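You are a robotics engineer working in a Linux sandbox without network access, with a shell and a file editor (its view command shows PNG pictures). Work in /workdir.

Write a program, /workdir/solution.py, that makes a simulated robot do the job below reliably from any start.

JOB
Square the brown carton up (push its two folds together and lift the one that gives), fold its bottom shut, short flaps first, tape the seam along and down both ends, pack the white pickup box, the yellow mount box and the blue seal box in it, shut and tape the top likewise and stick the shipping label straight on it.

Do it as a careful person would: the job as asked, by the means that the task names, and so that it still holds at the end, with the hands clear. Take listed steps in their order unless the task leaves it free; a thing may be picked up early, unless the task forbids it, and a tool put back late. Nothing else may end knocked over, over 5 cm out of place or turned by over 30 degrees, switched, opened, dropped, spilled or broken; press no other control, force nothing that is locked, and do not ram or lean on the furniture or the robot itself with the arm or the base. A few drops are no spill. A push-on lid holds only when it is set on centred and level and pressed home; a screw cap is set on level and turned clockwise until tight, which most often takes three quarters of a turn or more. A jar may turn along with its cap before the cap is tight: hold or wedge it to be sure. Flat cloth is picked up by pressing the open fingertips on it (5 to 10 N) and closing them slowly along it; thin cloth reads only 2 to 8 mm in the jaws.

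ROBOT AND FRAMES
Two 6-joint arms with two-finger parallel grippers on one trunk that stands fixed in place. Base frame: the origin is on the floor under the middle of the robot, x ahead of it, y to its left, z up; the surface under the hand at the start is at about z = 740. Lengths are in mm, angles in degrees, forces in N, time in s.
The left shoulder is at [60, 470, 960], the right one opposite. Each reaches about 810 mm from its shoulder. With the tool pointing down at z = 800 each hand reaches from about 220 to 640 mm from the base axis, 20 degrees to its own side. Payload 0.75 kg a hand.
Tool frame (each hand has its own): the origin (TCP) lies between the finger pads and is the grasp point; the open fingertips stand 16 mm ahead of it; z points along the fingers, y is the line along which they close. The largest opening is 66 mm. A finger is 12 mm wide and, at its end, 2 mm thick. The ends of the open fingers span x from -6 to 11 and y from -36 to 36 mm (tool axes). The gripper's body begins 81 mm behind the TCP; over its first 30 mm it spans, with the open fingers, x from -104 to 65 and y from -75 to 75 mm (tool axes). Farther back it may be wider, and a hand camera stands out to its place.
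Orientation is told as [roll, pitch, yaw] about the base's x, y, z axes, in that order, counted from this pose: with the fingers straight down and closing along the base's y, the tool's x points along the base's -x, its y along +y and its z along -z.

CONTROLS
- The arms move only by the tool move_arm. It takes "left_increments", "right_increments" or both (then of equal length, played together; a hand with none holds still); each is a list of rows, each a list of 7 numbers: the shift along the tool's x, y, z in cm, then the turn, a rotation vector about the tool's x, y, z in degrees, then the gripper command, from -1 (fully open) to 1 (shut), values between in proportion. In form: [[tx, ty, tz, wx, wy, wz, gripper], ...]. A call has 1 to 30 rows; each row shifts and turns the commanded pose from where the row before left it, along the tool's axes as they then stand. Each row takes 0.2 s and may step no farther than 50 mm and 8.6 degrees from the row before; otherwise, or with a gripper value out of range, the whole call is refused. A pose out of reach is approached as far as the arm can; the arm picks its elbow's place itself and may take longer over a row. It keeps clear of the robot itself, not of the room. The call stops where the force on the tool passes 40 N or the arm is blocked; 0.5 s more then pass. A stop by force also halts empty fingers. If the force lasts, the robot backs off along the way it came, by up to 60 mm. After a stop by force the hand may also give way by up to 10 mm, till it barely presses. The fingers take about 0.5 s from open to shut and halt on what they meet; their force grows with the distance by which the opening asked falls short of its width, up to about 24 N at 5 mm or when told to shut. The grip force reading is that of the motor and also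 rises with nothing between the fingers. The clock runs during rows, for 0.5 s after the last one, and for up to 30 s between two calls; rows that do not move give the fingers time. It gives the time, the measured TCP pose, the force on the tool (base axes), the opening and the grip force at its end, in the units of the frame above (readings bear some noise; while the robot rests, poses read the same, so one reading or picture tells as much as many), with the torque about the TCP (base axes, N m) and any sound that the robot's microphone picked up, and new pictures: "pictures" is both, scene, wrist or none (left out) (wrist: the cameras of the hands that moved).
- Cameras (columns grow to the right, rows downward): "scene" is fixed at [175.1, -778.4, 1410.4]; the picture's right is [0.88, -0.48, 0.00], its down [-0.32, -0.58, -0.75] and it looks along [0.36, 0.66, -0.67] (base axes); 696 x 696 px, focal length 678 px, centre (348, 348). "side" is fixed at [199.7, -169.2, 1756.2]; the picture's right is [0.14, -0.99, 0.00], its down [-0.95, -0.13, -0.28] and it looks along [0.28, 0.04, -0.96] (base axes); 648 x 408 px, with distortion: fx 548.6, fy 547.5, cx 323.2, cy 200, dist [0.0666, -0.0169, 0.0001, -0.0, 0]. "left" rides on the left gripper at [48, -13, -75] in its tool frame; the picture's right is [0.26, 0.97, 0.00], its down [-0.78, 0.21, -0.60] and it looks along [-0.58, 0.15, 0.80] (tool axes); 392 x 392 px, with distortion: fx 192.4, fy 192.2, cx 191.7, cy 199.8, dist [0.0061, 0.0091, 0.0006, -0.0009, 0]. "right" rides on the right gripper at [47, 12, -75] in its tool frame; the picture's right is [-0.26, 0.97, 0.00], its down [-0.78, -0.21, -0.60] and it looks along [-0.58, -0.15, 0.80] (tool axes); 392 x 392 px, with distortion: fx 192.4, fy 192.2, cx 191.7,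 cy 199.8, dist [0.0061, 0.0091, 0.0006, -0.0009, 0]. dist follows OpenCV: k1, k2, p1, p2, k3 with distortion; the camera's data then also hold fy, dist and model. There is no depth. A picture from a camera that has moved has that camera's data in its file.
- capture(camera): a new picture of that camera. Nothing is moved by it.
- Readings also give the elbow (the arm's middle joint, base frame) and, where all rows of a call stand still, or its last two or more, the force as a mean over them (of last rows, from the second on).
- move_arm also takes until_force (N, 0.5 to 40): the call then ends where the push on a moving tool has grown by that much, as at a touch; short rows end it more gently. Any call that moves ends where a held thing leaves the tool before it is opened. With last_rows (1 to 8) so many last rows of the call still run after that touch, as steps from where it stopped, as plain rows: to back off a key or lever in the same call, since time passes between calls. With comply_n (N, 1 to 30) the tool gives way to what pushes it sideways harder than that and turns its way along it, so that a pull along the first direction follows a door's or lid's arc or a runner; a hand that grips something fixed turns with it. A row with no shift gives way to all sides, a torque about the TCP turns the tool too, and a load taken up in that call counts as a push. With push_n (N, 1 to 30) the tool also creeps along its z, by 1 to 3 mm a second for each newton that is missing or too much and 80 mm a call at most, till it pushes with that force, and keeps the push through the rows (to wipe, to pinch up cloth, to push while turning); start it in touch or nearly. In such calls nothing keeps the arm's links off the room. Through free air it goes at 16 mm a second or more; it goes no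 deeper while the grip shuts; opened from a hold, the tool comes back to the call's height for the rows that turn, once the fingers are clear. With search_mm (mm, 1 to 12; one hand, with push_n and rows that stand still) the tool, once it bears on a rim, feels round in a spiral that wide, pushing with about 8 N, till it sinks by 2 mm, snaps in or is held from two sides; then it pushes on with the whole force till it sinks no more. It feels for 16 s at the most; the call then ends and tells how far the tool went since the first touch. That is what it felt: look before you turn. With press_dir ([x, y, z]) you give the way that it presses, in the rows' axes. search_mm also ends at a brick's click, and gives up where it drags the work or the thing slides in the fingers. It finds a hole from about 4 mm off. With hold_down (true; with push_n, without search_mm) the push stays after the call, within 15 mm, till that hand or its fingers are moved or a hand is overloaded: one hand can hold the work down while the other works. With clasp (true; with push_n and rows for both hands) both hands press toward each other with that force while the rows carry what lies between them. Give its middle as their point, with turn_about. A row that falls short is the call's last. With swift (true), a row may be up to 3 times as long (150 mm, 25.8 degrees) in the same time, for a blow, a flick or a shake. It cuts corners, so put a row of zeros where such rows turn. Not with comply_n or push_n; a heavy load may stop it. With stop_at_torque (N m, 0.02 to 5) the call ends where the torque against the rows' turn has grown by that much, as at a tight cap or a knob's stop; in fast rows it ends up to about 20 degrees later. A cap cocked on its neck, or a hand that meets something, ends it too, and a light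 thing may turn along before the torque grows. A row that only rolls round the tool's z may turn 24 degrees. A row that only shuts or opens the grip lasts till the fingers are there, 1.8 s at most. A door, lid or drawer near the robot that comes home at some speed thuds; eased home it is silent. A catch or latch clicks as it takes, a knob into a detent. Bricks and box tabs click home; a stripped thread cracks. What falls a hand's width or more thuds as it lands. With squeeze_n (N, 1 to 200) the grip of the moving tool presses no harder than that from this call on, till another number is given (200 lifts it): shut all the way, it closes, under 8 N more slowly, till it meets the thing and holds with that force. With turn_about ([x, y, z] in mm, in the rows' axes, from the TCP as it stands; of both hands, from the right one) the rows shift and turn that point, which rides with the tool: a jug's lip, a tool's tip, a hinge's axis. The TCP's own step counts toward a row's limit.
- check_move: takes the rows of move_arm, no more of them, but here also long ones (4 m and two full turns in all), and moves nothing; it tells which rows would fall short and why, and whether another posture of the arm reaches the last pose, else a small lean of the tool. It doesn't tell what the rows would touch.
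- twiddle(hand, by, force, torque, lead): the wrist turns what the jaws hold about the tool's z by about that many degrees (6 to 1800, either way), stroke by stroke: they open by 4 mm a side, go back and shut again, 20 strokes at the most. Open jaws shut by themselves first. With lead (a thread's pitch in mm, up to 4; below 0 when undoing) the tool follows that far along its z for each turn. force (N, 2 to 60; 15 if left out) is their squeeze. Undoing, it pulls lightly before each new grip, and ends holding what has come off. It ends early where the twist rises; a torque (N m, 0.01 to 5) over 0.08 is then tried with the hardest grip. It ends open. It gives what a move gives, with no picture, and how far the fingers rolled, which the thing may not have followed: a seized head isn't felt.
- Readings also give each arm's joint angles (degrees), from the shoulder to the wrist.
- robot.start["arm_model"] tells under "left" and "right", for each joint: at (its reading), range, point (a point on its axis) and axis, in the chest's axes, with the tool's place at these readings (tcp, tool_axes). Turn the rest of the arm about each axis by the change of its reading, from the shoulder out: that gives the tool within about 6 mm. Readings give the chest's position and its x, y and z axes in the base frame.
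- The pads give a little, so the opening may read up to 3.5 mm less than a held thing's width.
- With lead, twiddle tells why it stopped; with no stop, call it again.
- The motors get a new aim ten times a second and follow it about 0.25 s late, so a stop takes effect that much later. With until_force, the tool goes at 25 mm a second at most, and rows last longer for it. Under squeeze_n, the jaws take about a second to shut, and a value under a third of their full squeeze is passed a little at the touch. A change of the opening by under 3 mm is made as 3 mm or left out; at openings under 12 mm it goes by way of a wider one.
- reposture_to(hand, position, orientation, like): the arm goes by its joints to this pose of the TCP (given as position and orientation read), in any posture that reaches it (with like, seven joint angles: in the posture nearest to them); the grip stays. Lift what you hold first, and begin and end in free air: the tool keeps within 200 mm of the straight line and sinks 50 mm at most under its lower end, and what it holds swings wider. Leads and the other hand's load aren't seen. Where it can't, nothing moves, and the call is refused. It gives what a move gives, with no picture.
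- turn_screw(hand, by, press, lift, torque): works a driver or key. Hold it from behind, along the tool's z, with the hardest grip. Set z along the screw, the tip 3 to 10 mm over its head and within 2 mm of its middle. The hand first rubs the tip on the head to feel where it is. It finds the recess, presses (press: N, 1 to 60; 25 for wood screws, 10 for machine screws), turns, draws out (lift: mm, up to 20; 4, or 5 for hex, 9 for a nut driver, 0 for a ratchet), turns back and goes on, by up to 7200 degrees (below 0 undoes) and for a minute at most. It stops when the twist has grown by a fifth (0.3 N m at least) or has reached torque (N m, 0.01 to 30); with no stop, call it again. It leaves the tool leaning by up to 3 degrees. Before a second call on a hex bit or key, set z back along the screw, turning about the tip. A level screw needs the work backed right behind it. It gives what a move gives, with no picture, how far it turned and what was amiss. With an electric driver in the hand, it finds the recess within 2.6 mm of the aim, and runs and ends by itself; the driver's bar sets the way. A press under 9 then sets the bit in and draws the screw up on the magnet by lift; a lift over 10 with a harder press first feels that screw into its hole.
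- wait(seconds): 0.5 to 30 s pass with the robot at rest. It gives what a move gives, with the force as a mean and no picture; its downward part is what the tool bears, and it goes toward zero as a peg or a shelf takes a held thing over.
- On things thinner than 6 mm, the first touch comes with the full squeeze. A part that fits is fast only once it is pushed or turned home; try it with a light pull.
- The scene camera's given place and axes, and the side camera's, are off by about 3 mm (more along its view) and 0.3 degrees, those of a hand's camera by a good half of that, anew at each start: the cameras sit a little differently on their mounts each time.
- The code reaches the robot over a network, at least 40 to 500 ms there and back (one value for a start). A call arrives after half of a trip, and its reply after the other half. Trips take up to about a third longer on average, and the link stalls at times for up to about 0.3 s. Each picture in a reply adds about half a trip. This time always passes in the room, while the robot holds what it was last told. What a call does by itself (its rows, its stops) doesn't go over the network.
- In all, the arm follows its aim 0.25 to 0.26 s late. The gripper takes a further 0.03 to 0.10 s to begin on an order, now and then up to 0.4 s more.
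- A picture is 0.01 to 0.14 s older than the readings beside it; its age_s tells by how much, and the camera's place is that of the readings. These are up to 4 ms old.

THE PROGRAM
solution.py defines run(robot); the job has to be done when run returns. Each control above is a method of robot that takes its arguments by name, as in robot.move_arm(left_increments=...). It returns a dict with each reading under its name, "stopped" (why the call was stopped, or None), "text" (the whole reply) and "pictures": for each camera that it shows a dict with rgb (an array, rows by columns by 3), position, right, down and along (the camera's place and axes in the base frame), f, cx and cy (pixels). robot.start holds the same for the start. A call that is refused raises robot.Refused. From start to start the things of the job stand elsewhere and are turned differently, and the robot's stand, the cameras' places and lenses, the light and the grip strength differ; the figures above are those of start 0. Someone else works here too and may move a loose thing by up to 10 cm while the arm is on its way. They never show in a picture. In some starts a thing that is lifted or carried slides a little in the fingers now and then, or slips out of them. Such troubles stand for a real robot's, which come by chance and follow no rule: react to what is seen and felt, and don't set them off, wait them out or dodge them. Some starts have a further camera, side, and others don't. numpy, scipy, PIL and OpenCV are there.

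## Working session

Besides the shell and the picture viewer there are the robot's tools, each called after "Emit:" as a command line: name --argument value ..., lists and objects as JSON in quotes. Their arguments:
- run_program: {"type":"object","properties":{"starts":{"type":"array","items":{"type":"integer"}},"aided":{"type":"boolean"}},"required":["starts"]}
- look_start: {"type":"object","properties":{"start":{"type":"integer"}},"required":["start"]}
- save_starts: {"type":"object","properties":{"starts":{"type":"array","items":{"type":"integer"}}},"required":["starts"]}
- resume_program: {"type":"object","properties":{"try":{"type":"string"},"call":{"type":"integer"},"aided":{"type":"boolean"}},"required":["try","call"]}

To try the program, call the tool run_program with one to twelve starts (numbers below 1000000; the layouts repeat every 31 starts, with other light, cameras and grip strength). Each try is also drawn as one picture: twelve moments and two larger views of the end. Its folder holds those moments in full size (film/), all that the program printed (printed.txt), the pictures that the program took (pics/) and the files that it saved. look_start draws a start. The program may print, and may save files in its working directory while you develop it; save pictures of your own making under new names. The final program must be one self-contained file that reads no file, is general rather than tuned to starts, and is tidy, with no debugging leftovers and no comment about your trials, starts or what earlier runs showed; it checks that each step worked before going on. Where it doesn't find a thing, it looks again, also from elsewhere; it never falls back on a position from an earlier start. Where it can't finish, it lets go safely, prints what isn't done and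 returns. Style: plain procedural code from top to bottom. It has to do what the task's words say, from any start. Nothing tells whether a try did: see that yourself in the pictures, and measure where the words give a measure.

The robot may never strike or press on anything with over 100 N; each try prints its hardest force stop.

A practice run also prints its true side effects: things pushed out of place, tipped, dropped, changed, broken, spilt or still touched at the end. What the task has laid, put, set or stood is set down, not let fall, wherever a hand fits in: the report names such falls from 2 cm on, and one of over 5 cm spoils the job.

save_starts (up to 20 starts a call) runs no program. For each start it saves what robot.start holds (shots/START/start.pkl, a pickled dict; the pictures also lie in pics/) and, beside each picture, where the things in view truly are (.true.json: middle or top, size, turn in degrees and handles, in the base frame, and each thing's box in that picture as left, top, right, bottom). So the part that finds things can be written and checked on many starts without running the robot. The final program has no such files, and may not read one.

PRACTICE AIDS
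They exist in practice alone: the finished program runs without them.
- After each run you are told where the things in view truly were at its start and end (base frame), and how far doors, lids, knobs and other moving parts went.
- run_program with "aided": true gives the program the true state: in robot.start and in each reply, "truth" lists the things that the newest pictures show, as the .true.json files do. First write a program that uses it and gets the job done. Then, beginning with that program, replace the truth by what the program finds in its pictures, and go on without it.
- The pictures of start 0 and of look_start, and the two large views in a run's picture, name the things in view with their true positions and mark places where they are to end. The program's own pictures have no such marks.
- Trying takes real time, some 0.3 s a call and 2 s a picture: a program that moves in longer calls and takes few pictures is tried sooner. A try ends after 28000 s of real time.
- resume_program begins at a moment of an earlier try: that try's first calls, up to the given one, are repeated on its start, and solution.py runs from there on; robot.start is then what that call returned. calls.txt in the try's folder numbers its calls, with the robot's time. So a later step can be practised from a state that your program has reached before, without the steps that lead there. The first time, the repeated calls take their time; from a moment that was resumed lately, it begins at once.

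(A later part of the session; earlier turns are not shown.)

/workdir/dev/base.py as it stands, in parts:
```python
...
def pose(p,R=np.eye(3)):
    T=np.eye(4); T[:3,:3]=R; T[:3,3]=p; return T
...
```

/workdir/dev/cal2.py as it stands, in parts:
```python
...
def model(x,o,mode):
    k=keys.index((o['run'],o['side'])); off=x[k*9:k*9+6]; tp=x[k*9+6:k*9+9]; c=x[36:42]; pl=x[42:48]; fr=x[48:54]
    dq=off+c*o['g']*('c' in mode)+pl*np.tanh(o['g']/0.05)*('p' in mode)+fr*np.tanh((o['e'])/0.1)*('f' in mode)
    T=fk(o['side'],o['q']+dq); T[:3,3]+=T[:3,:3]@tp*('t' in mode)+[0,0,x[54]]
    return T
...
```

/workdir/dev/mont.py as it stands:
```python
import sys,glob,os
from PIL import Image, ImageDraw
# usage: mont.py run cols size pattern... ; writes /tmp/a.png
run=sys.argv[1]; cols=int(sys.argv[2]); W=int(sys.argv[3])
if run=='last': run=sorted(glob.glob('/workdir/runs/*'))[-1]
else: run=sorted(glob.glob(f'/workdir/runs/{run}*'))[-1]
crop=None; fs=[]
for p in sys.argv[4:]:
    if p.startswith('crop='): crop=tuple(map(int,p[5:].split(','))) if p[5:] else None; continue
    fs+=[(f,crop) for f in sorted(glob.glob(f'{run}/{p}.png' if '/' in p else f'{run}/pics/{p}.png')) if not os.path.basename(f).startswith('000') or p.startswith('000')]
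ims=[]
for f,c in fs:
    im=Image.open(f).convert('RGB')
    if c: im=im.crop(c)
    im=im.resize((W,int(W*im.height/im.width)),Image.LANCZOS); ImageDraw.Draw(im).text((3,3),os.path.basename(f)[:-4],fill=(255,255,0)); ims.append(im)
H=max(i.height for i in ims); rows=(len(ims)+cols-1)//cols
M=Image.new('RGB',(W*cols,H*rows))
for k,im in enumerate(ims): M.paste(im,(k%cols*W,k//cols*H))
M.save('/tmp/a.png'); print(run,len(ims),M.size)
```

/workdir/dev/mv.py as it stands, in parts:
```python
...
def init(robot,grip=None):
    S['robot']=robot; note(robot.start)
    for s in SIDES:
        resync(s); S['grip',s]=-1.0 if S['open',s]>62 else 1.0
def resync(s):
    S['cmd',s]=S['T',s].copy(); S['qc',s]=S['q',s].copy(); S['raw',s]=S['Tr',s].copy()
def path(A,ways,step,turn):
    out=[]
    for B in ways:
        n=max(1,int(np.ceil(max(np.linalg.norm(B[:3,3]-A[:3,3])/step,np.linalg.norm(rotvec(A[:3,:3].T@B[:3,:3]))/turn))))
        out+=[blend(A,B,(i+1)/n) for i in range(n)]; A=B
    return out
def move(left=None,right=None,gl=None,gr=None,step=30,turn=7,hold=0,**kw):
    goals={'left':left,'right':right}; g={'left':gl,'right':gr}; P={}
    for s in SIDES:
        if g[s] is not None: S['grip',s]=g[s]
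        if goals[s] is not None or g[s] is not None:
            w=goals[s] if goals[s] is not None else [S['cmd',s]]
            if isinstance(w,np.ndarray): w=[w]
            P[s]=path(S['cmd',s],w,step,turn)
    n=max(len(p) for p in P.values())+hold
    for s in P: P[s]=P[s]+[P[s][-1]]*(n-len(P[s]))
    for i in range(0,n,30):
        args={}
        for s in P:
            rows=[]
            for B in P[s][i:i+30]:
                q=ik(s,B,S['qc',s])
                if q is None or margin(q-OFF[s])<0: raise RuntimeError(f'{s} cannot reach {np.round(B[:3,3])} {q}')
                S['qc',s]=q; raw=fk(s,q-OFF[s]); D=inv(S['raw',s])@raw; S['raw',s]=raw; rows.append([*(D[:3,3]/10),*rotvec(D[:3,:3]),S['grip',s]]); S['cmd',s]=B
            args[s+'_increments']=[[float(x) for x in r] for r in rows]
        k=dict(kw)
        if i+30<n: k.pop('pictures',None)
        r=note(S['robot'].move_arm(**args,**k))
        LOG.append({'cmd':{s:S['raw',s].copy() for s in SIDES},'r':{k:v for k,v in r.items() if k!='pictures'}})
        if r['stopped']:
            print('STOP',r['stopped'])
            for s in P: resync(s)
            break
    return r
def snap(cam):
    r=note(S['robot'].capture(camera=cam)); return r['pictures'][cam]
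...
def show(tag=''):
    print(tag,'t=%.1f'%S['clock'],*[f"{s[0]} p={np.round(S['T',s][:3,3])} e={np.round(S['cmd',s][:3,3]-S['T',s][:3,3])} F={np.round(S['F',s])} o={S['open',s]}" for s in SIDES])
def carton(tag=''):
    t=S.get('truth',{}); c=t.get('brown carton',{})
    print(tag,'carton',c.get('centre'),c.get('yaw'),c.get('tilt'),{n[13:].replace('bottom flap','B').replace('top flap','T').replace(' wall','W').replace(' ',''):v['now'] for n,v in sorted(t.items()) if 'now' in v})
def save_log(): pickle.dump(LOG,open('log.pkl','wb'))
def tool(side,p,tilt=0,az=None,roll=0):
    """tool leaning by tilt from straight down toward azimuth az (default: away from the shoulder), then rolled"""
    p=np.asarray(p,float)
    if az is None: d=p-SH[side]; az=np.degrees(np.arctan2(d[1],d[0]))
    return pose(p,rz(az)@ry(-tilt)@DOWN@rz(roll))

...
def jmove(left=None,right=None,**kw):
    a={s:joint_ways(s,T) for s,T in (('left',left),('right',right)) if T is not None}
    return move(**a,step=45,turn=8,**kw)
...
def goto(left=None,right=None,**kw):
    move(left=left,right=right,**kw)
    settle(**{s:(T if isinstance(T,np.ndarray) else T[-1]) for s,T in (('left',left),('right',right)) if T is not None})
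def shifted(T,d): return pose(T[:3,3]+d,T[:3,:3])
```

View /tmp/a.png

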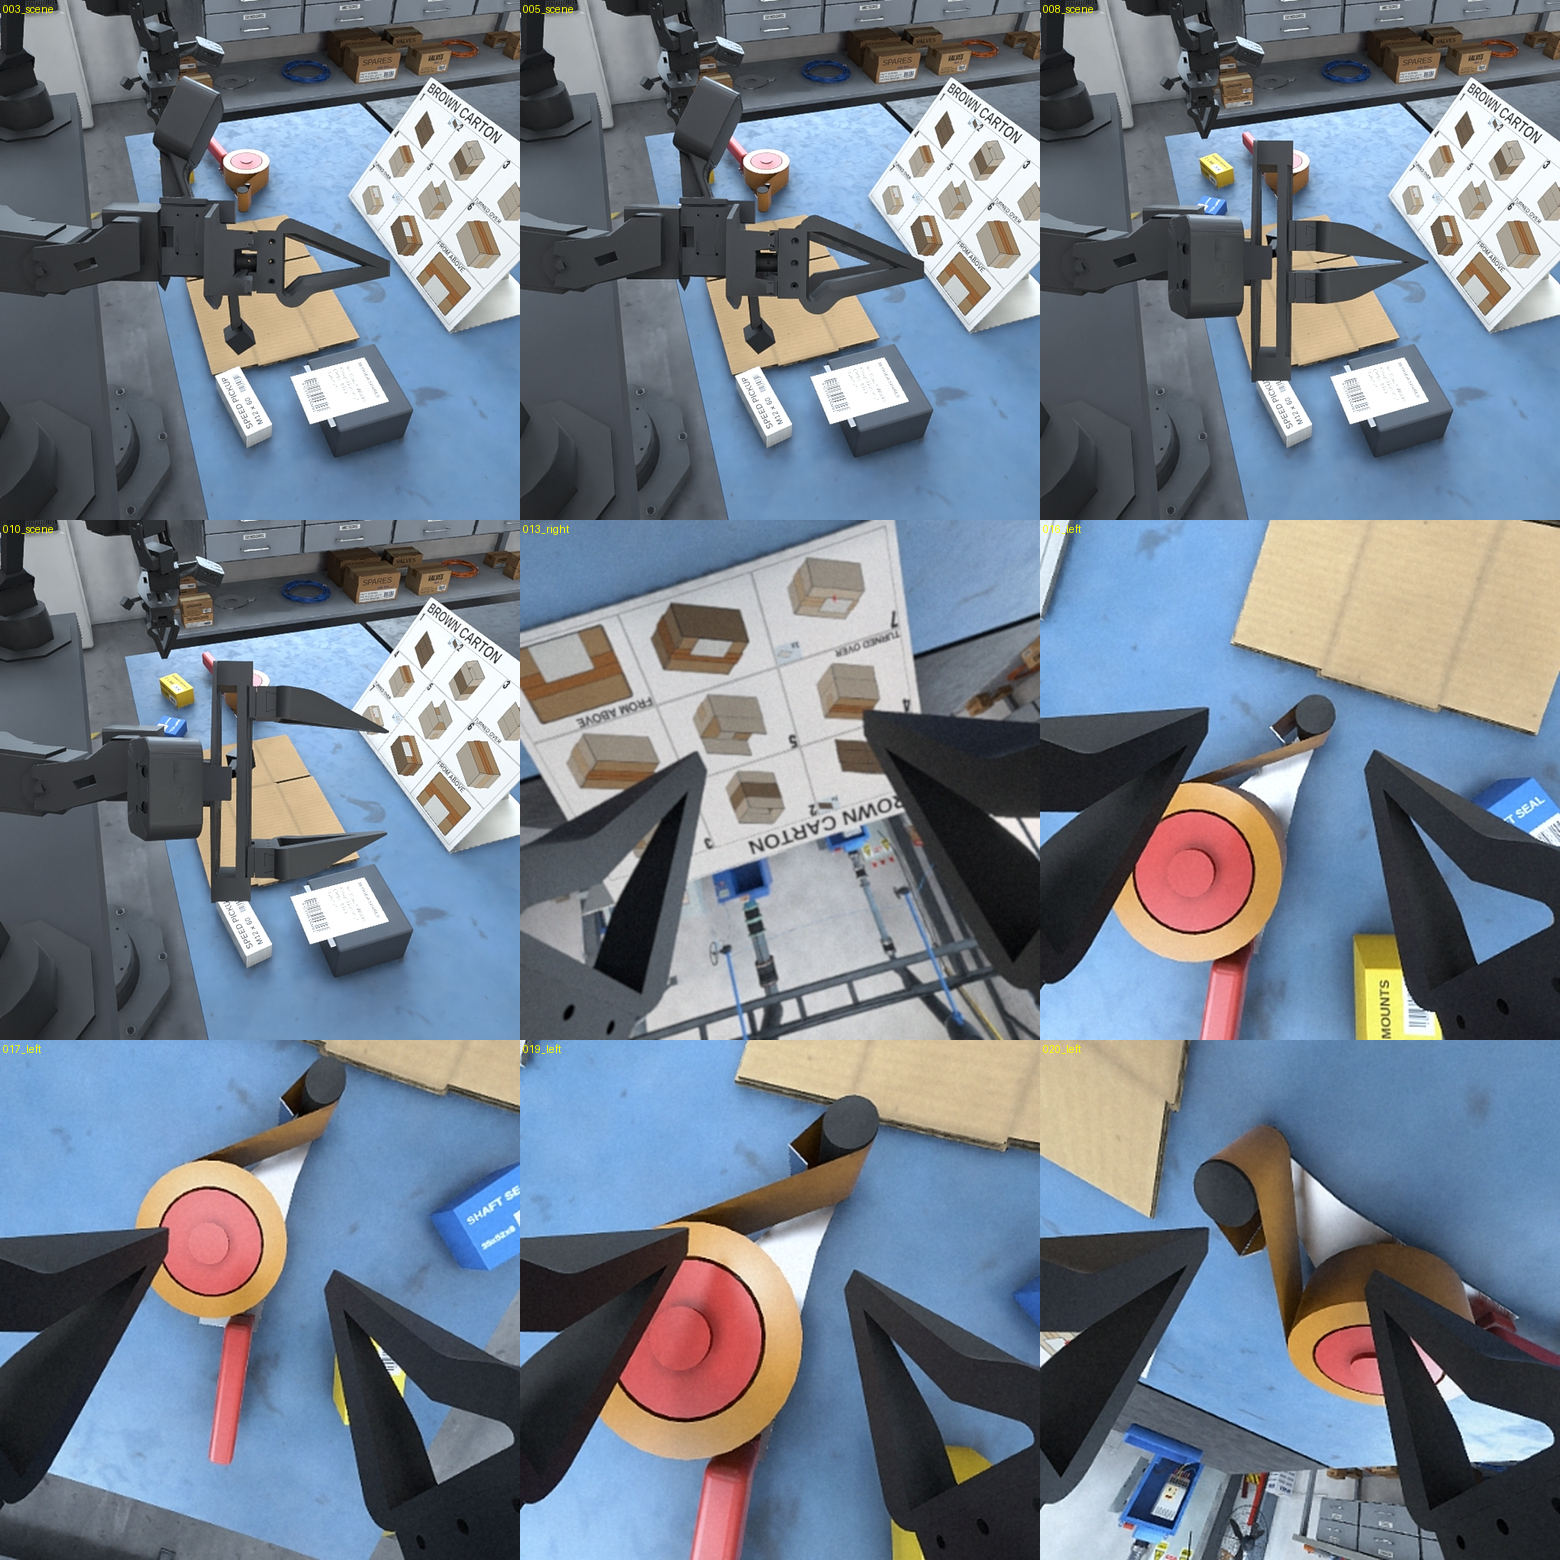

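```bash
cd /workdir
cat > solution.py <<'EOF'
import sys; sys.path.insert(0,'/workdir/dev')
from mv import *
def tip(side,p,tilt,az,roll=0):
    T=tool(side,p,tilt,az,roll); return shifted(T,-16*T[:3,2])
def run(robot):
    init(robot)
    L=lambda y,z:tip('left',[460,y,z],35,-90)
    R=lambda y,z,t=35:tip('right',[460,y,z],t,90)
    jmove(left=L(50,830),right=R(-345,860,20),gl=0,gr=0)
    goto(left=L(50,770),right=R(-345,770,20)); show()
    move(left=L(48,738),right=R(-345,738,20),step=8); show('down'); snap('scene')
    move(left=L(38,738),right=R(-335,738,20),step=4); show('touch')
    for y in (-330,-325,-320):
        move(right=R(y,741,20),step=4); show(); snap('scene'); carton()
    for a in (10,20,30,45,60,75,90):
        c,s=np.cos(np.radians(a)),np.sin(np.radians(a))
        move(right=R(-185-140*c+5*s,742+140*s,20+a*0.3),step=8); show(a); snap('scene'); carton()
    save_log()
EOF
```

```text
(no output)
```

Emit:
run_program --starts '[5]' --aided true

```text
start 5: the program ran to its end; ended at 38 s after 27 calls; force stops 5, the hardest at 45 N; side effects: pack gun is still touched; picture: runs/006_start5/film.png
truly, at the start (base frame, mm): white pickup box middle [364.0, -401.0, 757.0], turned 100.0 degrees; brown carton inside top [415.0, -75.0, 818.0], turned -90.0 degrees; yellow mount box middle [383.0, 258.0, 760.0], turned -71.0 degrees; blue seal box middle [341.0, 111.0, 755.0], turned -126.0 degrees; shipping label middle [490.0, -450.0, 815.0], turned -90.0 degrees; brown carton left bottom flap middle [375.0, -40.0, 748.0], turned to 0.0 degrees (shut 90.0, open 0.0); brown carton back bottom flap middle [371.0, -225.0, 751.0], turned to 0.0 degrees (shut 90.0, open 0.0); brown carton front bottom flap middle [371.0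, -75.0, 742.0], turned to 0.0 degrees (shut 90.0, open 0.0); brown carton right bottom flap middle [375.0, -260.0, 744.0], turned to -0.0 degrees (shut 90.0, open 0.0); brown carton left wall middle [460.0, -40.0, 748.0], turned to 2.0 degrees (shut 90.0, open 0.0); brown carton back wall middle [460.0, -225.0, 751.0], turned to 178.0 degrees (shut 90.0, open 0.0); brown carton right wall middle [460.0, -260.0, 744.0], turned to 2.0 degrees (shut 90.0, open 0.0); red tape gun middle [524.0, 231.0, 769.0], turned -80.0 degrees; brown carton left top flap middle [545.0, -40.0, 748.0], turned to 0.0 degrees (shut 90.0, open 0.0); brown carton back top flap middle [549.0, -225.0, 751.0], turned to 0.0 degrees (shut 90.0, open 0.0); brown carton right top flap middle [545.0, -260.0, 744.0], turned to -0.0 degrees (shut 90.0, open 0.0)
truly, at the end (base frame, mm): white pickup box middle [364.0, -401.0, 757.0], turned 100.0 degrees; brown carton inside top [415.0, -75.0, 818.0], turned -90.0 degrees; yellow mount box middle [383.0, 258.0, 760.0], turned -71.0 degrees; blue seal box middle [341.0, 111.0, 755.0], turned -126.0 degrees; shipping label middle [490.0, -450.0, 815.0], turned -90.0 degrees; brown carton left wall middle [460.0, -40.0, 748.0], turned to 2.0 degrees (shut 90.0, open 0.0); brown carton left top flap middle [545.0, -40.0, 748.0], turned to 0.0 degrees (shut 90.0, open 0.0); brown carton left bottom flap middle [375.0, -40.0, 748.0], turned to 0.0 degrees (shut 90.0, open 0.0); brown carton back wall middle [460.0, -225.0, 751.0], turned to 178.0 degrees (shut 90.0, open 0.0); brown carton front top flap middle [549.0, -75.0, 742.0], turned to 0.0 degrees (shut 90.0, open 0.0); brown carton right wall middle [460.0, -260.0, 744.0], turned to 2.0 degrees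 (shut 90.0, open 0.0); brown carton front bottom flap middle [371.0, -75.0, 742.0], turned to 0.0 degrees (shut 90.0, open 0.0); brown carton back top flap middle [549.0, -225.0, 751.0], turned to 0.0 degrees (shut 90.0, open 0.0); brown carton back bottom flap middle [371.0, -225.0, 751.0], turned to 0.0 degrees (shut 90.0, open 0.0); red tape gun middle [526.0, 231.0, 769.0], turned -74.0 degrees; brown carton right top flap middle [545.0, -260.0, 744.0], turned to -0.0 degrees (shut 90.0, open 0.0)
truly, parts that move: brown carton left bottom flap turns from 90 (shut) to 0 (open) degrees: 0 at the start, 0 to 0 on the way, 0 at the end; brown carton back bottom flap turns from 90 (shut) to 0 (open) degrees: 0 at the start, 0 to 0 on the way, 0 at the end; brown carton front bottom flap turns from 90 (shut) to 0 (open) degrees: 0 at the start, 0 to 0 on the way, 0 at the end; brown carton right bottom flap turns from 90 (shut) to 0 (open) degrees: -0 at the start, -0 to -0 on the way, -0 at the end; brown carton left wall turns from 90 (shut) to 0 (open) degrees: 2 at the start, 2 to 2 on the way, 2 at the end; brown carton back wall turns from 90 (shut) to 0 (open) degrees: 178 at the start, 178 to 178 on the way, 178 at the end; brown carton right wall turns from 90 (shut) to 0 (open) degrees: 2 at the start, 2 to 2 on the way, 2 at the end; brown carton left top flap turns from 90 (shut) to 0 (open) degrees: 0 at the start, 0 to 0 on the way, 0 at the end
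mmanded pose is now the measured one
 t=21.6 l p=[467.  54. 760.] e=[-1.  0. -0.] F=[-0.  0.  1.] o=33.0 r p=[ 466. -345.  773.] e=[0. 0. 0.] F=[3. 1. 3.] o=32.7
 carton None None None {'backB': 0.0, 'backT': 0.0, 'backW': 178.0, 'frontB': 0.0, 'frontT': 0.0, 'leftB': 0.0, 'leftT': 0.0, 'leftW': 2.0, 'rightB': -0.0, 'rightW': 2.0}
10 t=23.6 l p=[467.  54. 760.] e=[-1.  0. -0.] F=[-1.  0.  1.] o=33.0 r p=[ 461. -338.  778.] e=[-1. 10.  4.] F=[ 1. -2. -1.] o=33.0
 carton None None None {'backB': 0.0, 'backT': 0.0, 'backW': 178.0, 'frontT': 0.0, 'leftB': 0.0, 'leftT': 0.0, 'leftW': 2.0, 'rightB': -0.0, 'rightT': -0.0, 'rightW': 2.0}
20 t=25.6 l p=[466.  54. 760.] e=[-0.  0. -0.] F=[-1. -1.  2.] o=33.0 r p=[ 456. -323.  795.] e=[ 4.  1. 10.] F=[ 2.  0. -6.] o=33.0
 carton None None None {'backB': 0.0, 'backT': 0.0, 'backW': 178.0, 'frontT': 0.0, 'leftB': 0.0, 'leftT': 0.0, 'leftW': 2.0, 'rightB': -0.0, 'rightT': -0.0, 'rightW': 2.0}
30 t=27.8 l p=[466.  54. 760.] e=[-0.  0. -0.] F=[0. 0. 0.] o=33.0 r p=[ 455. -314.  816.] e=[ 5.  3. 10.] F=[-2. -1. -6.] o=33.0
 carton None None None {'backB': 0.0, 'backT': 0.0, 'backW': 178.0, 'frontT': 0.0, 'leftB': 0.0, 'leftT': 0.0, 'leftW': 2.0, 'rightB': -0.0, 'rightT': -0.0, 'rightW': 2.0}
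45 t=30.1 l p=[466.  54. 760.] e=[-0.  0. -0.] F=[-1.  1.  0.] o=33.0 r p=[ 455. -292.  843.] e=[ 5.  3. 11.] F=[-0. -1. -8.] o=33.0
 carton None None None {'backB': 0.0, 'backT': 0.0, 'backW': 178.0, 'frontB': 0.0, 'frontT': 0.0, 'leftB': 0.0, 'leftT': 0.0, 'leftW': 2.0, 'rightB': -0.0, 'rightT': -0.0, 'rightW': 2.0}
60 t=32.5 l p=[466.  53. 760.] e=[-0.  0. -0.] F=[-1. -0.  1.] o=33.0 r p=[ 456. -264.  865.] e=[ 4.  4. 11.] F=[-1.  0. -6.] o=33.0
 carton None None None {'backB': 0.0, 'backT': 0.0, 'backW': 178.0, 'frontB': 0.0, 'frontT': 0.0, 'leftB': 0.0, 'leftT': 0.0, 'leftW': 2.0, 'rightB': -0.0, 'rightT': -0.0, 'rightW': 2.0}
75 t=35.0 l p=[466.  53. 760.] e=[-0.  0. -0.] F=[0. 1. 0.] o=33.0 r p=[ 455. -230.  881.] e=[5. 2. 8.] F=[-3. -1. -4.] o=33.0
 carton None None None {'backB': 0.0, 'backT': 0.0, 'backW': 178.0, 'frontB': 0.0, 'frontT': 0.0, 'leftB': 0.0, 'leftT': 0.0, 'leftW': 2.0, 'rightB': -0.0, 'rightT': -0.0, 'rightW': 2.0}
90 t=37.3 l p=[466.  53. 760.] e=[-0.  0. -0.] F=[0. 1. 1.] o=33.0 r p=[ 456. -194.  893.] e=[4. 2. 0.] F=[-10.  -5.   3.] o=33.0
 carton None None None {'backB': 0.0, 'backT': 0.0, 'backW': 178.0, 'frontB': 0.0, 'frontT': 0.0, 'leftB': 0.0, 'leftT': 0.0, 'leftW': 2.0, 'rightT': -0.0, 'rightW': 2.0}
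```

```bash
cd /workdir; python3 dev/mont.py last 4 380 crop=150,200,600,600 '*_scene'
```

```text
/workdir/runs/006_start5 11 (1520, 1011)
```

View /tmp/a.png

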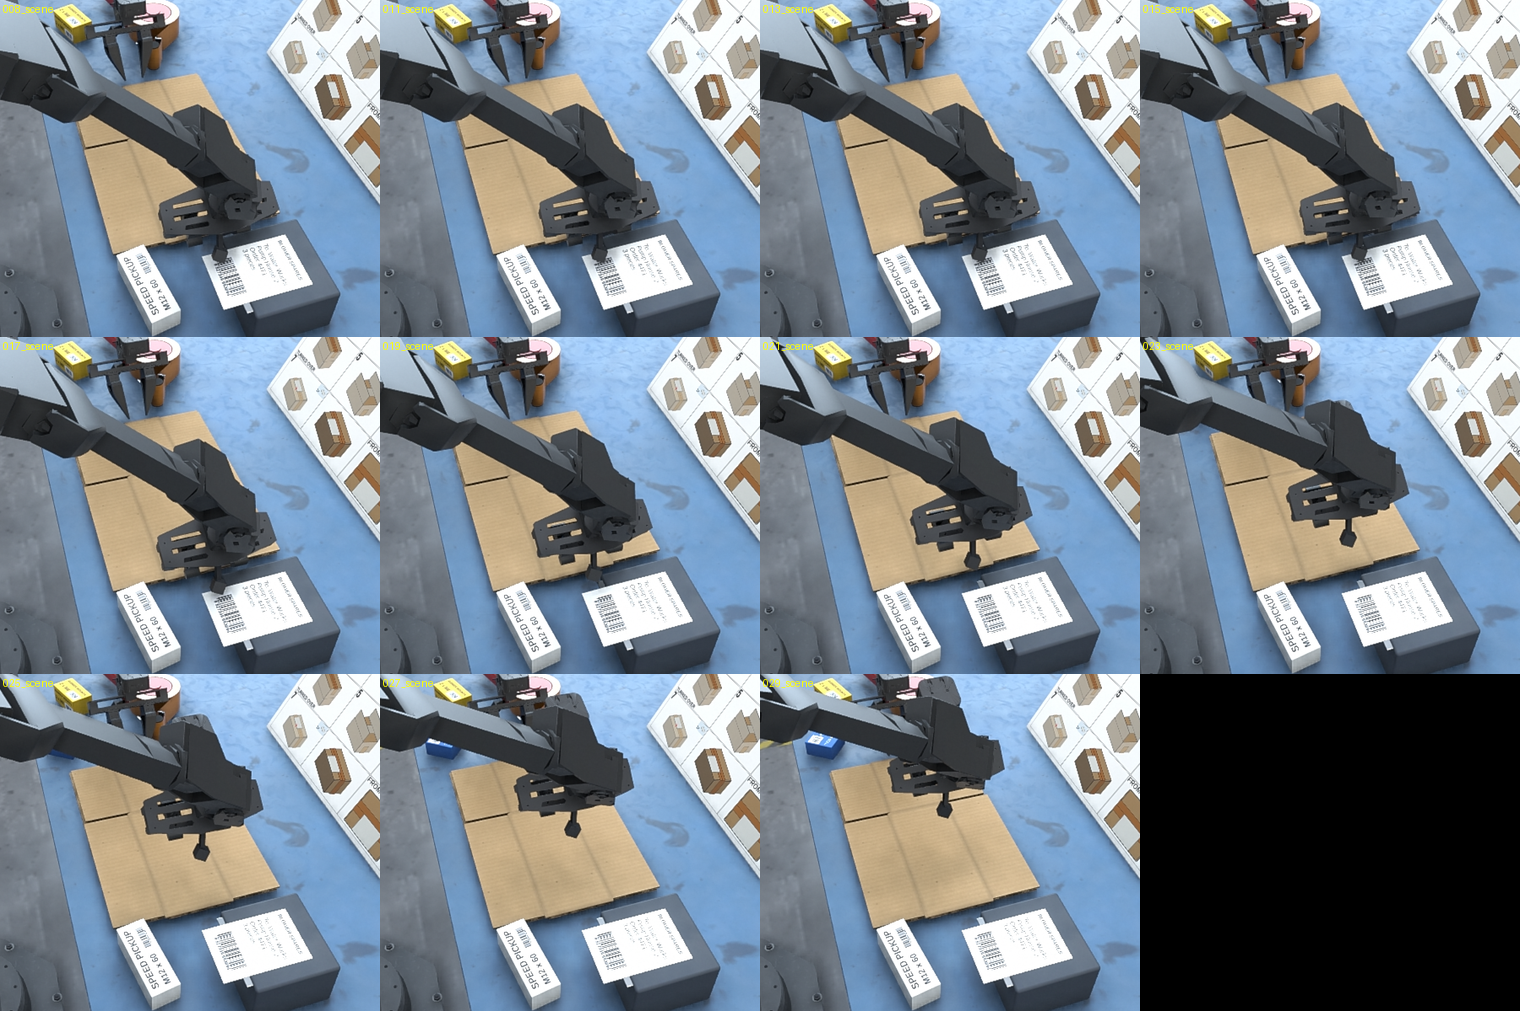

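```bash
cd /workdir; grep -v carton runs/006*/printed.txt | head -12 | cut -c1-260
```

```text
 t=9.6 l p=[460.  59. 782.] e=[ 1.  7. -8.] F=[ 2. -2.  4.] o=33.0 r p=[ 460. -349.  785.] e=[-3. -6. -4.] F=[5. 1. 5.] o=33.0
STOP stopped in row 4 (right hand): the force on the tool passed its limit at 45 N (the readings are from after the stop); the commanded pose is now the measured one
down t=11.5 l p=[461.  58. 760.] e=[0. 0. 0.] F=[-3.  2.  2.] o=32.3 r p=[ 463. -346.  774.] e=[0. 0. 0.] F=[ 0. -0.  5.] o=32.3
STOP stopped in row 6 (right hand): the force on the tool passed its limit at 40 N (the readings are from after the stop); the commanded pose is now the measured one
touch t=14.0 l p=[466.  54. 760.] e=[0. 0. 0.] F=[-6.  5.  2.] o=32.7 r p=[ 464. -346.  773.] e=[0. 0. 0.] F=[ 1. -0.  4.] o=32.3
STOP stopped in row 6 (right hand): the force on the tool passed its limit at 40 N (the readings are from after the stop); the commanded pose is now the measured one
 t=16.2 l p=[466.  54. 760.] e=[-0.  0. -0.] F=[ 3. -1.  3.] o=33.3 r p=[ 464. -346.  774.] e=[0. 0. 0.] F=[3. 1. 3.] o=32.7
STOP stopped in row 6 (right hand): the force on the tool passed its limit at 40 N (the readings are from after the stop); the commanded pose is now the measured one
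 t=18.9 l p=[466.  54. 760.] e=[-0.  0. -0.] F=[-0.  0.  0.] o=33.0 r p=[ 465. -345.  773.] e=[0. 0. 0.] F=[2. 1. 4.] o=32.7
STOP stopped in row 7 (right hand): the force on the tool passed its limit at 40 N (the readings are from after the stop); the commanded pose is now the measured one
 t=21.6 l p=[467.  54. 760.] e=[-1.  0. -0.] F=[-0.  0.  1.] o=33.0 r p=[ 466. -345.  773.] e=[0. 0. 0.] F=[3. 1. 3.] o=32.7
10 t=23.6 l p=[467.  54. 760.] e=[-1.  0. -0.] F=[-1.  0.  1.] o=33.0 r p=[ 461. -338.  778.] e=[-1. 10.  4.] F=[ 1. -2. -1.] o=33.0
```

```bash
cd /workdir
cat >> dev/mv.py <<'EOF'
def print(*a):
    with open('log.txt','a') as f: f.write(' '.join(str(x) for x in a)+'\n')
def tip(side,p,tilt=0,az=None,roll=0,at=(0,0,16)):
    T=tool(side,p,tilt,az,roll); return shifted(T,-T[:3,:3]@np.array(at,float))
EOF
sed -i "s/print('STOP',r\['stopped'\])/print('STOP',r['stopped'][:110])/; s/{n\[13:\].replace('bottom flap','B').replace('top flap','T').replace(' wall','W').replace(' ',''):v\['now'\] for n,v in sorted(t.items()) if 'now' in v}/' '.join(n[13]+n.split()[3][0].upper()+'=%d'%v['now'] for n,v in sorted(t.items(),key=lambda x:x[0].split()[::-1]) if 'now' in v)/" dev/mv.py
cat > solution.py <<'EOF'
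import sys; sys.path.insert(0,'/workdir/dev')
from mv import *
def run(robot):
    init(robot)
    L=lambda y,z:tip('left',[430,y,z],28,-90)
    R=lambda y,z,t=12:tip('right',[455,y,z],t,90,90,at=(0,33,16))
    print(R(-345,740)[:3,3])
    jmove(left=L(52,830),right=R(-345,860),gl=1,gr=-1)
    goto(left=L(52,770),right=R(-345,770)); show()
    move(left=L(50,738),right=R(-345,738),step=8); show('down'); snap('side')
    move(left=L(41,738),right=R(-335,738),step=4); show('touch')
    for y in (-330,-325):
        move(right=R(y,744),step=4); show(); snap('side'); carton()
    for a in (10,20,30,45,60,75,90):
        c,s=np.cos(np.radians(a)),np.sin(np.radians(a))
        move(right=R(-185-140*c+5*s,744+140*s),step=8); show(a); snap('side'); carton()
    save_log()
EOF
```

```text
(no output)
```

Emit:
run_program --starts '[5]' --aided true

```text
start 5: the program ran to its end; ended at 38 s after 25 calls; force stops 9, the hardest at 61 N; side effects: none; picture: runs/007_start5/film.png
truly, at the start (base frame, mm): white pickup box middle [364.0, -401.0, 757.0], turned 100.0 degrees; brown carton inside top [415.0, -75.0, 818.0], turned -90.0 degrees; yellow mount box middle [383.0, 258.0, 760.0], turned -71.0 degrees; blue seal box middle [341.0, 111.0, 755.0], turned -126.0 degrees; shipping label middle [490.0, -450.0, 815.0], turned -90.0 degrees; brown carton left bottom flap middle [375.0, -40.0, 748.0], turned to 0.0 degrees (shut 90.0, open 0.0); brown carton back bottom flap middle [371.0, -225.0, 751.0], turned to 0.0 degrees (shut 90.0, open 0.0); brown carton front bottom flap middle [371.0, -75.0, 742.0], turned to 0.0 degrees (shut 90.0, open 0.0); brown carton right bottom flap middle [375.0, -260.0, 744.0], turned to -0.0 degrees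 (shut 90.0, open 0.0); brown carton left wall middle [460.0, -40.0, 748.0], turned to 2.0 degrees (shut 90.0, open 0.0); brown carton back wall middle [460.0, -225.0, 751.0], turned to 178.0 degrees (shut 90.0, open 0.0); brown carton right wall middle [460.0, -260.0, 744.0], turned to 2.0 degrees (shut 90.0, open 0.0); red tape gun middle [524.0, 231.0, 769.0], turned -80.0 degrees; brown carton left top flap middle [545.0, -40.0, 748.0], turned to 0.0 degrees (shut 90.0, open 0.0); brown carton back top flap middle [549.0, -225.0, 751.0], turned to 0.0 degrees (shut 90.0, open 0.0); brown carton right top flap middle [545.0, -260.0, 744.0], turned to -0.0 degrees (shut 90.0, open 0.0)
truly, at the end (base frame, mm): white pickup box middle [364.0, -401.0, 757.0], turned 100.0 degrees; brown carton inside top [415.0, -75.0, 818.0], turned -90.0 degrees; yellow mount box middle [383.0, 258.0, 760.0], turned -71.0 degrees; blue seal box middle [341.0, 111.0, 755.0], turned -126.0 degrees; shipping label middle [490.0, -450.0, 815.0], turned -90.0 degrees; brown carton left wall middle [460.0, -40.0, 748.0], turned to 2.0 degrees (shut 90.0, open 0.0); brown carton left bottom flap middle [375.0, -40.0, 748.0], turned to 0.0 degrees (shut 90.0, open 0.0); brown carton back wall middle [460.0, -225.0, 751.0], turned to 178.0 degrees (shut 90.0, open 0.0); brown carton front bottom flap middle [371.0, -75.0, 742.0], turned to 0.0 degrees (shut 90.0, open 0.0); brown carton left top flap middle [545.0, -40.0, 748.0], turned to 0.0 degrees (shut 90.0, open 0.0); brown carton right wall middle [460.0, -260.0, 744.0], turned to 2.0 degrees (shut 90.0, open 0.0); brown carton back bottom flap middle [371.0, -225.0, 751.0], turned to 0.0 degrees (shut 90.0, open 0.0); brown carton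 back top flap middle [549.0, -225.0, 751.0], turned to 0.0 degrees (shut 90.0, open 0.0); brown carton right bottom flap middle [375.0, -260.0, 744.0], turned to -0.0 degrees (shut 90.0, open 0.0); brown carton front top flap middle [549.0, -75.0, 742.0], turned to 0.0 degrees (shut 90.0, open 0.0); brown carton right top flap middle [545.0, -260.0, 744.0], turned to -0.0 degrees (shut 90.0, open 0.0)
truly, parts that move: brown carton left bottom flap turns from 90 (shut) to 0 (open) degrees: 0 at the start, 0 to 0 on the way, 0 at the end; brown carton back bottom flap turns from 90 (shut) to 0 (open) degrees: 0 at the start, 0 to 0 on the way, 0 at the end; brown carton front bottom flap turns from 90 (shut) to 0 (open) degrees: 0 at the start, 0 to 0 on the way, 0 at the end; brown carton right bottom flap turns from 90 (shut) to 0 (open) degrees: -0 at the start, -0 to -0 on the way, -0 at the end; brown carton left wall turns from 90 (shut) to 0 (open) degrees: 2 at the start, 2 to 2 on the way, 2 at the end; brown carton back wall turns from 90 (shut) to 0 (open) degrees: 178 at the start, 178 to 178 on the way, 178 at the end; brown carton right wall turns from 90 (shut) to 0 (open) degrees: 2 at the start, 2 to 2 on the way, 2 at the end; brown carton left top flap turns from 90 (shut) to 0 (open) degrees: 0 at the start, 0 to 0 on the way, 0 at the end
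```

```bash
cd /workdir; cat $(ls -d runs/* | tail -1)/log.txt; python3 dev/mont.py last 4 380 crop=150,200,600,600 'film/0[4-9]*' 'film/1*'
```

```text
[ 455.         -380.60545788  748.78927581]
STOP stopped in row 3 (right hand): the force on the tool passed its limit at 46 N (the readings are from after the
STOP stopped in row 3 (right hand): the force on the tool passed its limit at 61 N (the readings are from after the
STOP stopped in row 3 (right hand): the force on the tool passed its limit at 46 N (the readings are from after the
 t=10.0 l p=[434.  56. 798.] e=[0. 0. 0.] F=[ 3. -2. -1.] o=0.0 r p=[ 470. -378.  844.] e=[0. 0. 0.] F=[-2. -1.  2.] o=65.7
STOP stopped in row 6 (right hand): the force on the tool passed its limit at 46 N (the readings are from after the
down t=11.9 l p=[432.  58. 772.] e=[0. 0. 0.] F=[ 0. -1. -4.] o=0.0 r p=[ 475. -378.  844.] e=[0. 0. 0.] F=[-1.  0.  2.] o=65.3
STOP stopped in row 9 (right hand): the force on the tool passed its limit at 47 N (the readings are from after the
touch t=14.8 l p=[431.  49. 761.] e=[0. 0. 0.] F=[ 6. -6. -2.] o=0.0 r p=[ 478. -378.  845.] e=[0. 0. 0.] F=[-2. -0.  4.] o=65.3
STOP stopped in row 9 (right hand): the force on the tool passed its limit at 43 N (the readings are from after the
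 t=17.3 l p=[431.  49. 761.] e=[-0.  0. -0.] F=[ 6. -5. -0.] o=0.0 r p=[ 483. -377.  845.] e=[0. 0. 0.] F=[-1.  1.  3.] o=65.7
 carton None None None fB=0 lB=0 bT=0 fT=0 lT=0 rT=0 bW=178 lW=2 rW=2
STOP stopped in row 10 (right hand): the force on the tool passed its limit at 40 N (the readings are from after th
 t=20.4 l p=[431.  49. 761.] e=[ 0. -0.  0.] F=[ 3. -4. -0.] o=0.0 r p=[ 485. -377.  845.] e=[0. 0. 0.] F=[-2.  1.  2.] o=65.7
 carton None None None fB=0 lB=0 bT=0 fT=0 lT=0 rT=0 bW=178 lW=2 rW=2
STOP stopped in row 6 (right hand): the force on the tool passed its limit at 40 N (the readings are from after the
10 t=23.0 l p=[431.  49. 761.] e=[ 0. -0.  0.] F=[ 4. -3.  1.] o=0.0 r p=[ 485. -377.  845.] e=[0. 0. 0.] F=[-2. -0.  4.] o=65.3
 carton None None None fB=0 lB=0 bT=0 fT=0 lT=0 rT=0 bW=178 lW=2 rW=2
STOP stopped in row 8 (right hand): the force on the tool passed its limit at 40 N (the readings are from after the
20 t=25.8 l p=[431.  49. 761.] e=[ 0. -0.  0.] F=[ 3. -2. -0.] o=0.0 r p=[ 484. -375.  844.] e=[0. 0. 0.] F=[2. 1. 4.] o=65.7
 carton None None None fB=0 lB=0 bT=0 fT=0 lT=0 rT=0 bW=178 lW=2 rW=2
30 t=28.5 l p=[431.  49. 761.] e=[ 0. -0.  0.] F=[ 2. -1.  0.] o=0.0 r p=[ 475. -362.  843.] e=[-20.  23. -20.] F=[ -3. -10.  22.] o=66.0
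 carton None None None fB=0 lB=0 rB=0 bT=0 fT=0 lT=0 rT=0 bW=178 lW=2 rW=2
45 t=30.8 l p=[431.  49. 760.] e=[ 0. -0.  0.] F=[ 2. -2. -0.] o=0.0 r p=[ 451. -319.  842.] e=[ 4.  3. 10.] F=[-1. -0. -7.] o=66.0
 carton None None None bB=0 fB=0 lB=0 rB=0 bT=0 lT=0 rT=0 bW=178 lW=2 rW=2
60 t=33.0 l p=[431.  49. 760.] e=[ 0. -0.  0.] F=[-0.  0. -1.] o=0.0 r p=[ 451. -289.  863.] e=[ 4.  3. 11.] F=[ 0.  0. -7.] o=66.0
 carton None None None bB=0 fB=0 lB=0 rB=0 bT=0 fT=0 lT=0 rT=0 bW=178 lW=2 rW=2
75 t=35.3 l p=[431.  49. 761.] e=[ 0. -0.  0.] F=[-0.  1.  0.] o=0.0 r p=[ 451. -255.  883.] e=[4. 3. 5.] F=[-5. -3. -4.] o=66.0
 carton None None None bB=0 fB=0 lB=0 rB=0 bT=0 fT=0 lT=0 rT=0 bW=178 lW=2 rW=2
90 t=37.6 l p=[431.  49. 761.] e=[ 0. -0.  0.] F=[-1.  1. -1.] o=0.0 r p=[ 453. -218.  893.] e=[ 2.  3. -1.] F=[-11.  -6.  -0.] o=66.0
 carton None None None bB=0 fB=0 lB=0 rB=0 bT=0 fT=0 lT=0 rT=0 bW=178 lW=2 rW=2
/workdir/runs/007_start5 8 (1520, 674)
```

View /tmp/a.png

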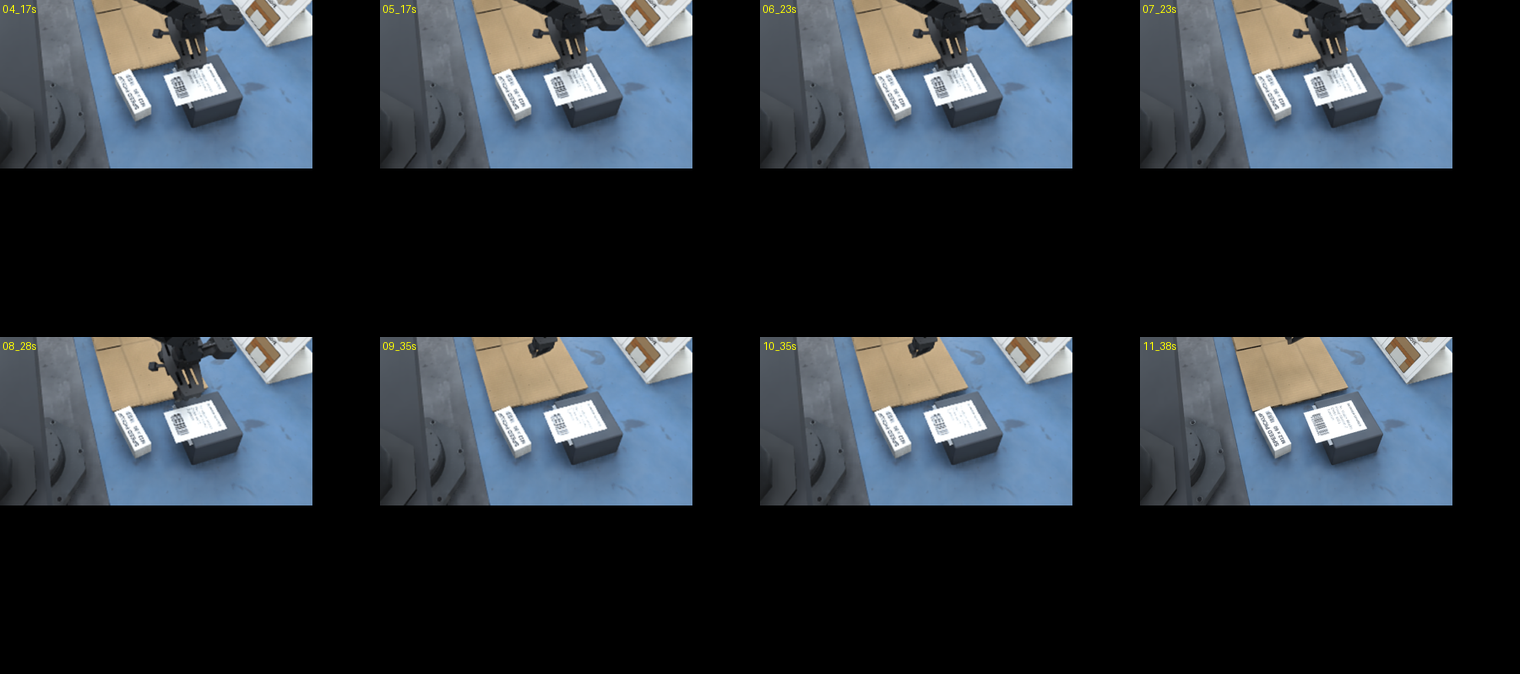

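```bash
cd /workdir; python3 - <<'EOF'
s=open('dev/mv.py').read()
s=s.replace("def move(left=None,right=None,gl=None,gr=None,step=30,turn=7,hold=0,**kw):","class Halt(Exception): pass\ndef move(left=None,right=None,gl=None,gr=None,step=30,turn=7,hold=0,ok=False,**kw):")
s=s.replace("            for s in P: resync(s)\n","            for s in P: resync(s)\n            if not ok and 'until_force' not in kw: raise Halt()\n")
s+='''
def guard(f):
    def run(robot):
        init(robot)
        try: f(robot)
        except Halt: show('halt'); snap('scene')
        except Exception:
            import traceback; print(traceback.format_exc()[-700:])
        save_log()
    return run
'''
open('dev/mv.py','w').write(s)
s=open('solution.py').read()
s=s.replace("at=(0,33,16)","at=(0,-33,16)").replace("def run(robot):\n    init(robot)","@guard\ndef run(robot):").replace("    save_log()\n","").replace("-345","-342").replace("snap('side')","snap('scene')")
open('solution.py','w').write(s)
EOF
cat > dev/l <<'EOF'
#!/bin/bash
d=$(ls -d /workdir/runs/* | tail -1); echo $d; cut -c1-${1:-200} $d/log.txt | tail -${2:-60}
EOF
chmod +x dev/l
```

```text
(no output)
```

Emit:
run_program --starts '[5]' --aided true

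```text
start 5: the program ran to its end; ended at 31 s after 24 calls; force stops 0; side effects: pack carton back is still touched; pack carton left is still touched; pack carton right is still touched; picture: runs/008_start5/film.png
truly, at the start (base frame, mm): white pickup box middle [364.0, -401.0, 757.0], turned 100.0 degrees; brown carton inside top [415.0, -75.0, 818.0], turned -90.0 degrees; yellow mount box middle [383.0, 258.0, 760.0], turned -71.0 degrees; blue seal box middle [341.0, 111.0, 755.0], turned -126.0 degrees; shipping label middle [490.0, -450.0, 815.0], turned -90.0 degrees; brown carton left bottom flap middle [375.0, -40.0, 748.0], turned to 0.0 degrees (shut 90.0, open 0.0); brown carton back bottom flap middle [371.0, -225.0, 751.0], turned to 0.0 degrees (shut 90.0, open 0.0); brown carton front bottom flap middle [371.0, -75.0, 742.0], turned to 0.0 degrees (shut 90.0, open 0.0); brown carton right bottom flap middle [375.0, -260.0, 744.0], turned to -0.0 degrees (shut 90.0, open 0.0); brown carton left wall middle [460.0, -40.0, 748.0], turned to 2.0 degrees (shut 90.0, open 0.0); brown carton back wall middle [460.0, -225.0, 751.0], turned to 178.0 degrees (shut 90.0, open 0.0); brown carton right wall middle [460.0, -260.0, 744.0], turned to 2.0 degrees (shut 90.0, open 0.0); red tape gun middle [524.0, 231.0, 769.0], turned -80.0 degrees; brown carton left top flap middle [545.0, -40.0, 748.0], turned to 0.0 degrees (shut 90.0, open 0.0); brown carton back top flap middle [549.0, -225.0, 751.0], turned to 0.0 degrees (shut 90.0, open 0.0); brown carton right top flap middle [545.0, -260.0, 744.0], turned to -0.0 degrees (shut 90.0, open 0.0)
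truly, at the end (base frame, mm): white pickup box middle [364.0, -401.0, 757.0], turned 100.0 degrees; brown carton inside top [429.0, 11.0, 865.0], turned -86.0 degrees; yellow mount box middle [383.0, 258.0, 760.0], turned -71.0 degrees; blue seal box middle [341.0, 111.0, 755.0], turned -126.0 degrees; shipping label middle [490.0, -450.0, 815.0], turned -90.0 degrees; brown carton right wall middle [487.0, -181.0, 902.0], turned to 2.0 degrees (shut 90.0, open 0.0); brown carton back wall middle [484.0, -148.0, 888.0], turned to 178.0 degrees (shut 90.0, open 0.0); brown carton left wall middle [474.0, 6.0, 787.0], turned to 2.0 degrees (shut 90.0, open 0.0); brown carton right top flap middle [571.0, -175.0, 902.0], turned to 0.0 degrees (shut 90.0, open 0.0); brown carton right bottom flap middle [402.0, -187.0, 902.0], turned to 0.0 degrees (shut 90.0, open 0.0); brown carton back top flap middle [573.0, -142.0, 888.0], turned to -0.0 degrees (shut 90.0, open 0.0); brown carton back bottom flap middle [396.0, -154.0, 888.0], turned to 0.0 degrees (shut 90.0, open 0.0); brown carton left bottom flap middle [389.0, 0.0, 787.0], turned to -0.0 degrees (shut 90.0, open 0.0); brown carton left top flap middle [558.0, 12.0, 787.0], turned to -0.0 degrees (shut 90.0, open 0.0); brown carton front bottom flap middle [387.0, -33.0, 800.0], turned to 0.0 degrees (shut 90.0, open 0.0); brown carton front top flap middle [565.0, -21.0, 800.0], turned to 0.0 degrees (shut 90.0, open 0.0)
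truly, parts that move: brown carton left bottom flap turns from 90 (shut) to 0 (open) degrees: 0 at the start, 0 to 0 on the way, -0 at the end; brown carton back bottom flap turns from 90 (shut) to 0 (open) degrees: 0 at the start, 0 to 0 on the way, 0 at the end; brown carton front bottom flap turns from 90 (shut) to 0 (open) degrees: 0 at the start, 0 to 0 on the way, 0 at the end; brown carton right bottom flap turns from 90 (shut) to 0 (open) degrees: -0 at the start, -0 to -0 on the way, 0 at the end; brown carton left wall turns from 90 (shut) to 0 (open) degrees: 2 at the start, 2 to 2 on the way, 2 at the end; brown carton back wall turns from 90 (shut) to 0 (open) degrees: 178 at the start, 178 to 178 on the way, 178 at the end; brown carton right wall turns from 90 (shut) to 0 (open) degrees: 2 at the start, 2 to 2 on the way, 2 at the end; brown carton left top flap turns from 90 (shut) to 0 (open) degrees: 0 at the start, 0 to 0 on the way, -0 at the end
```

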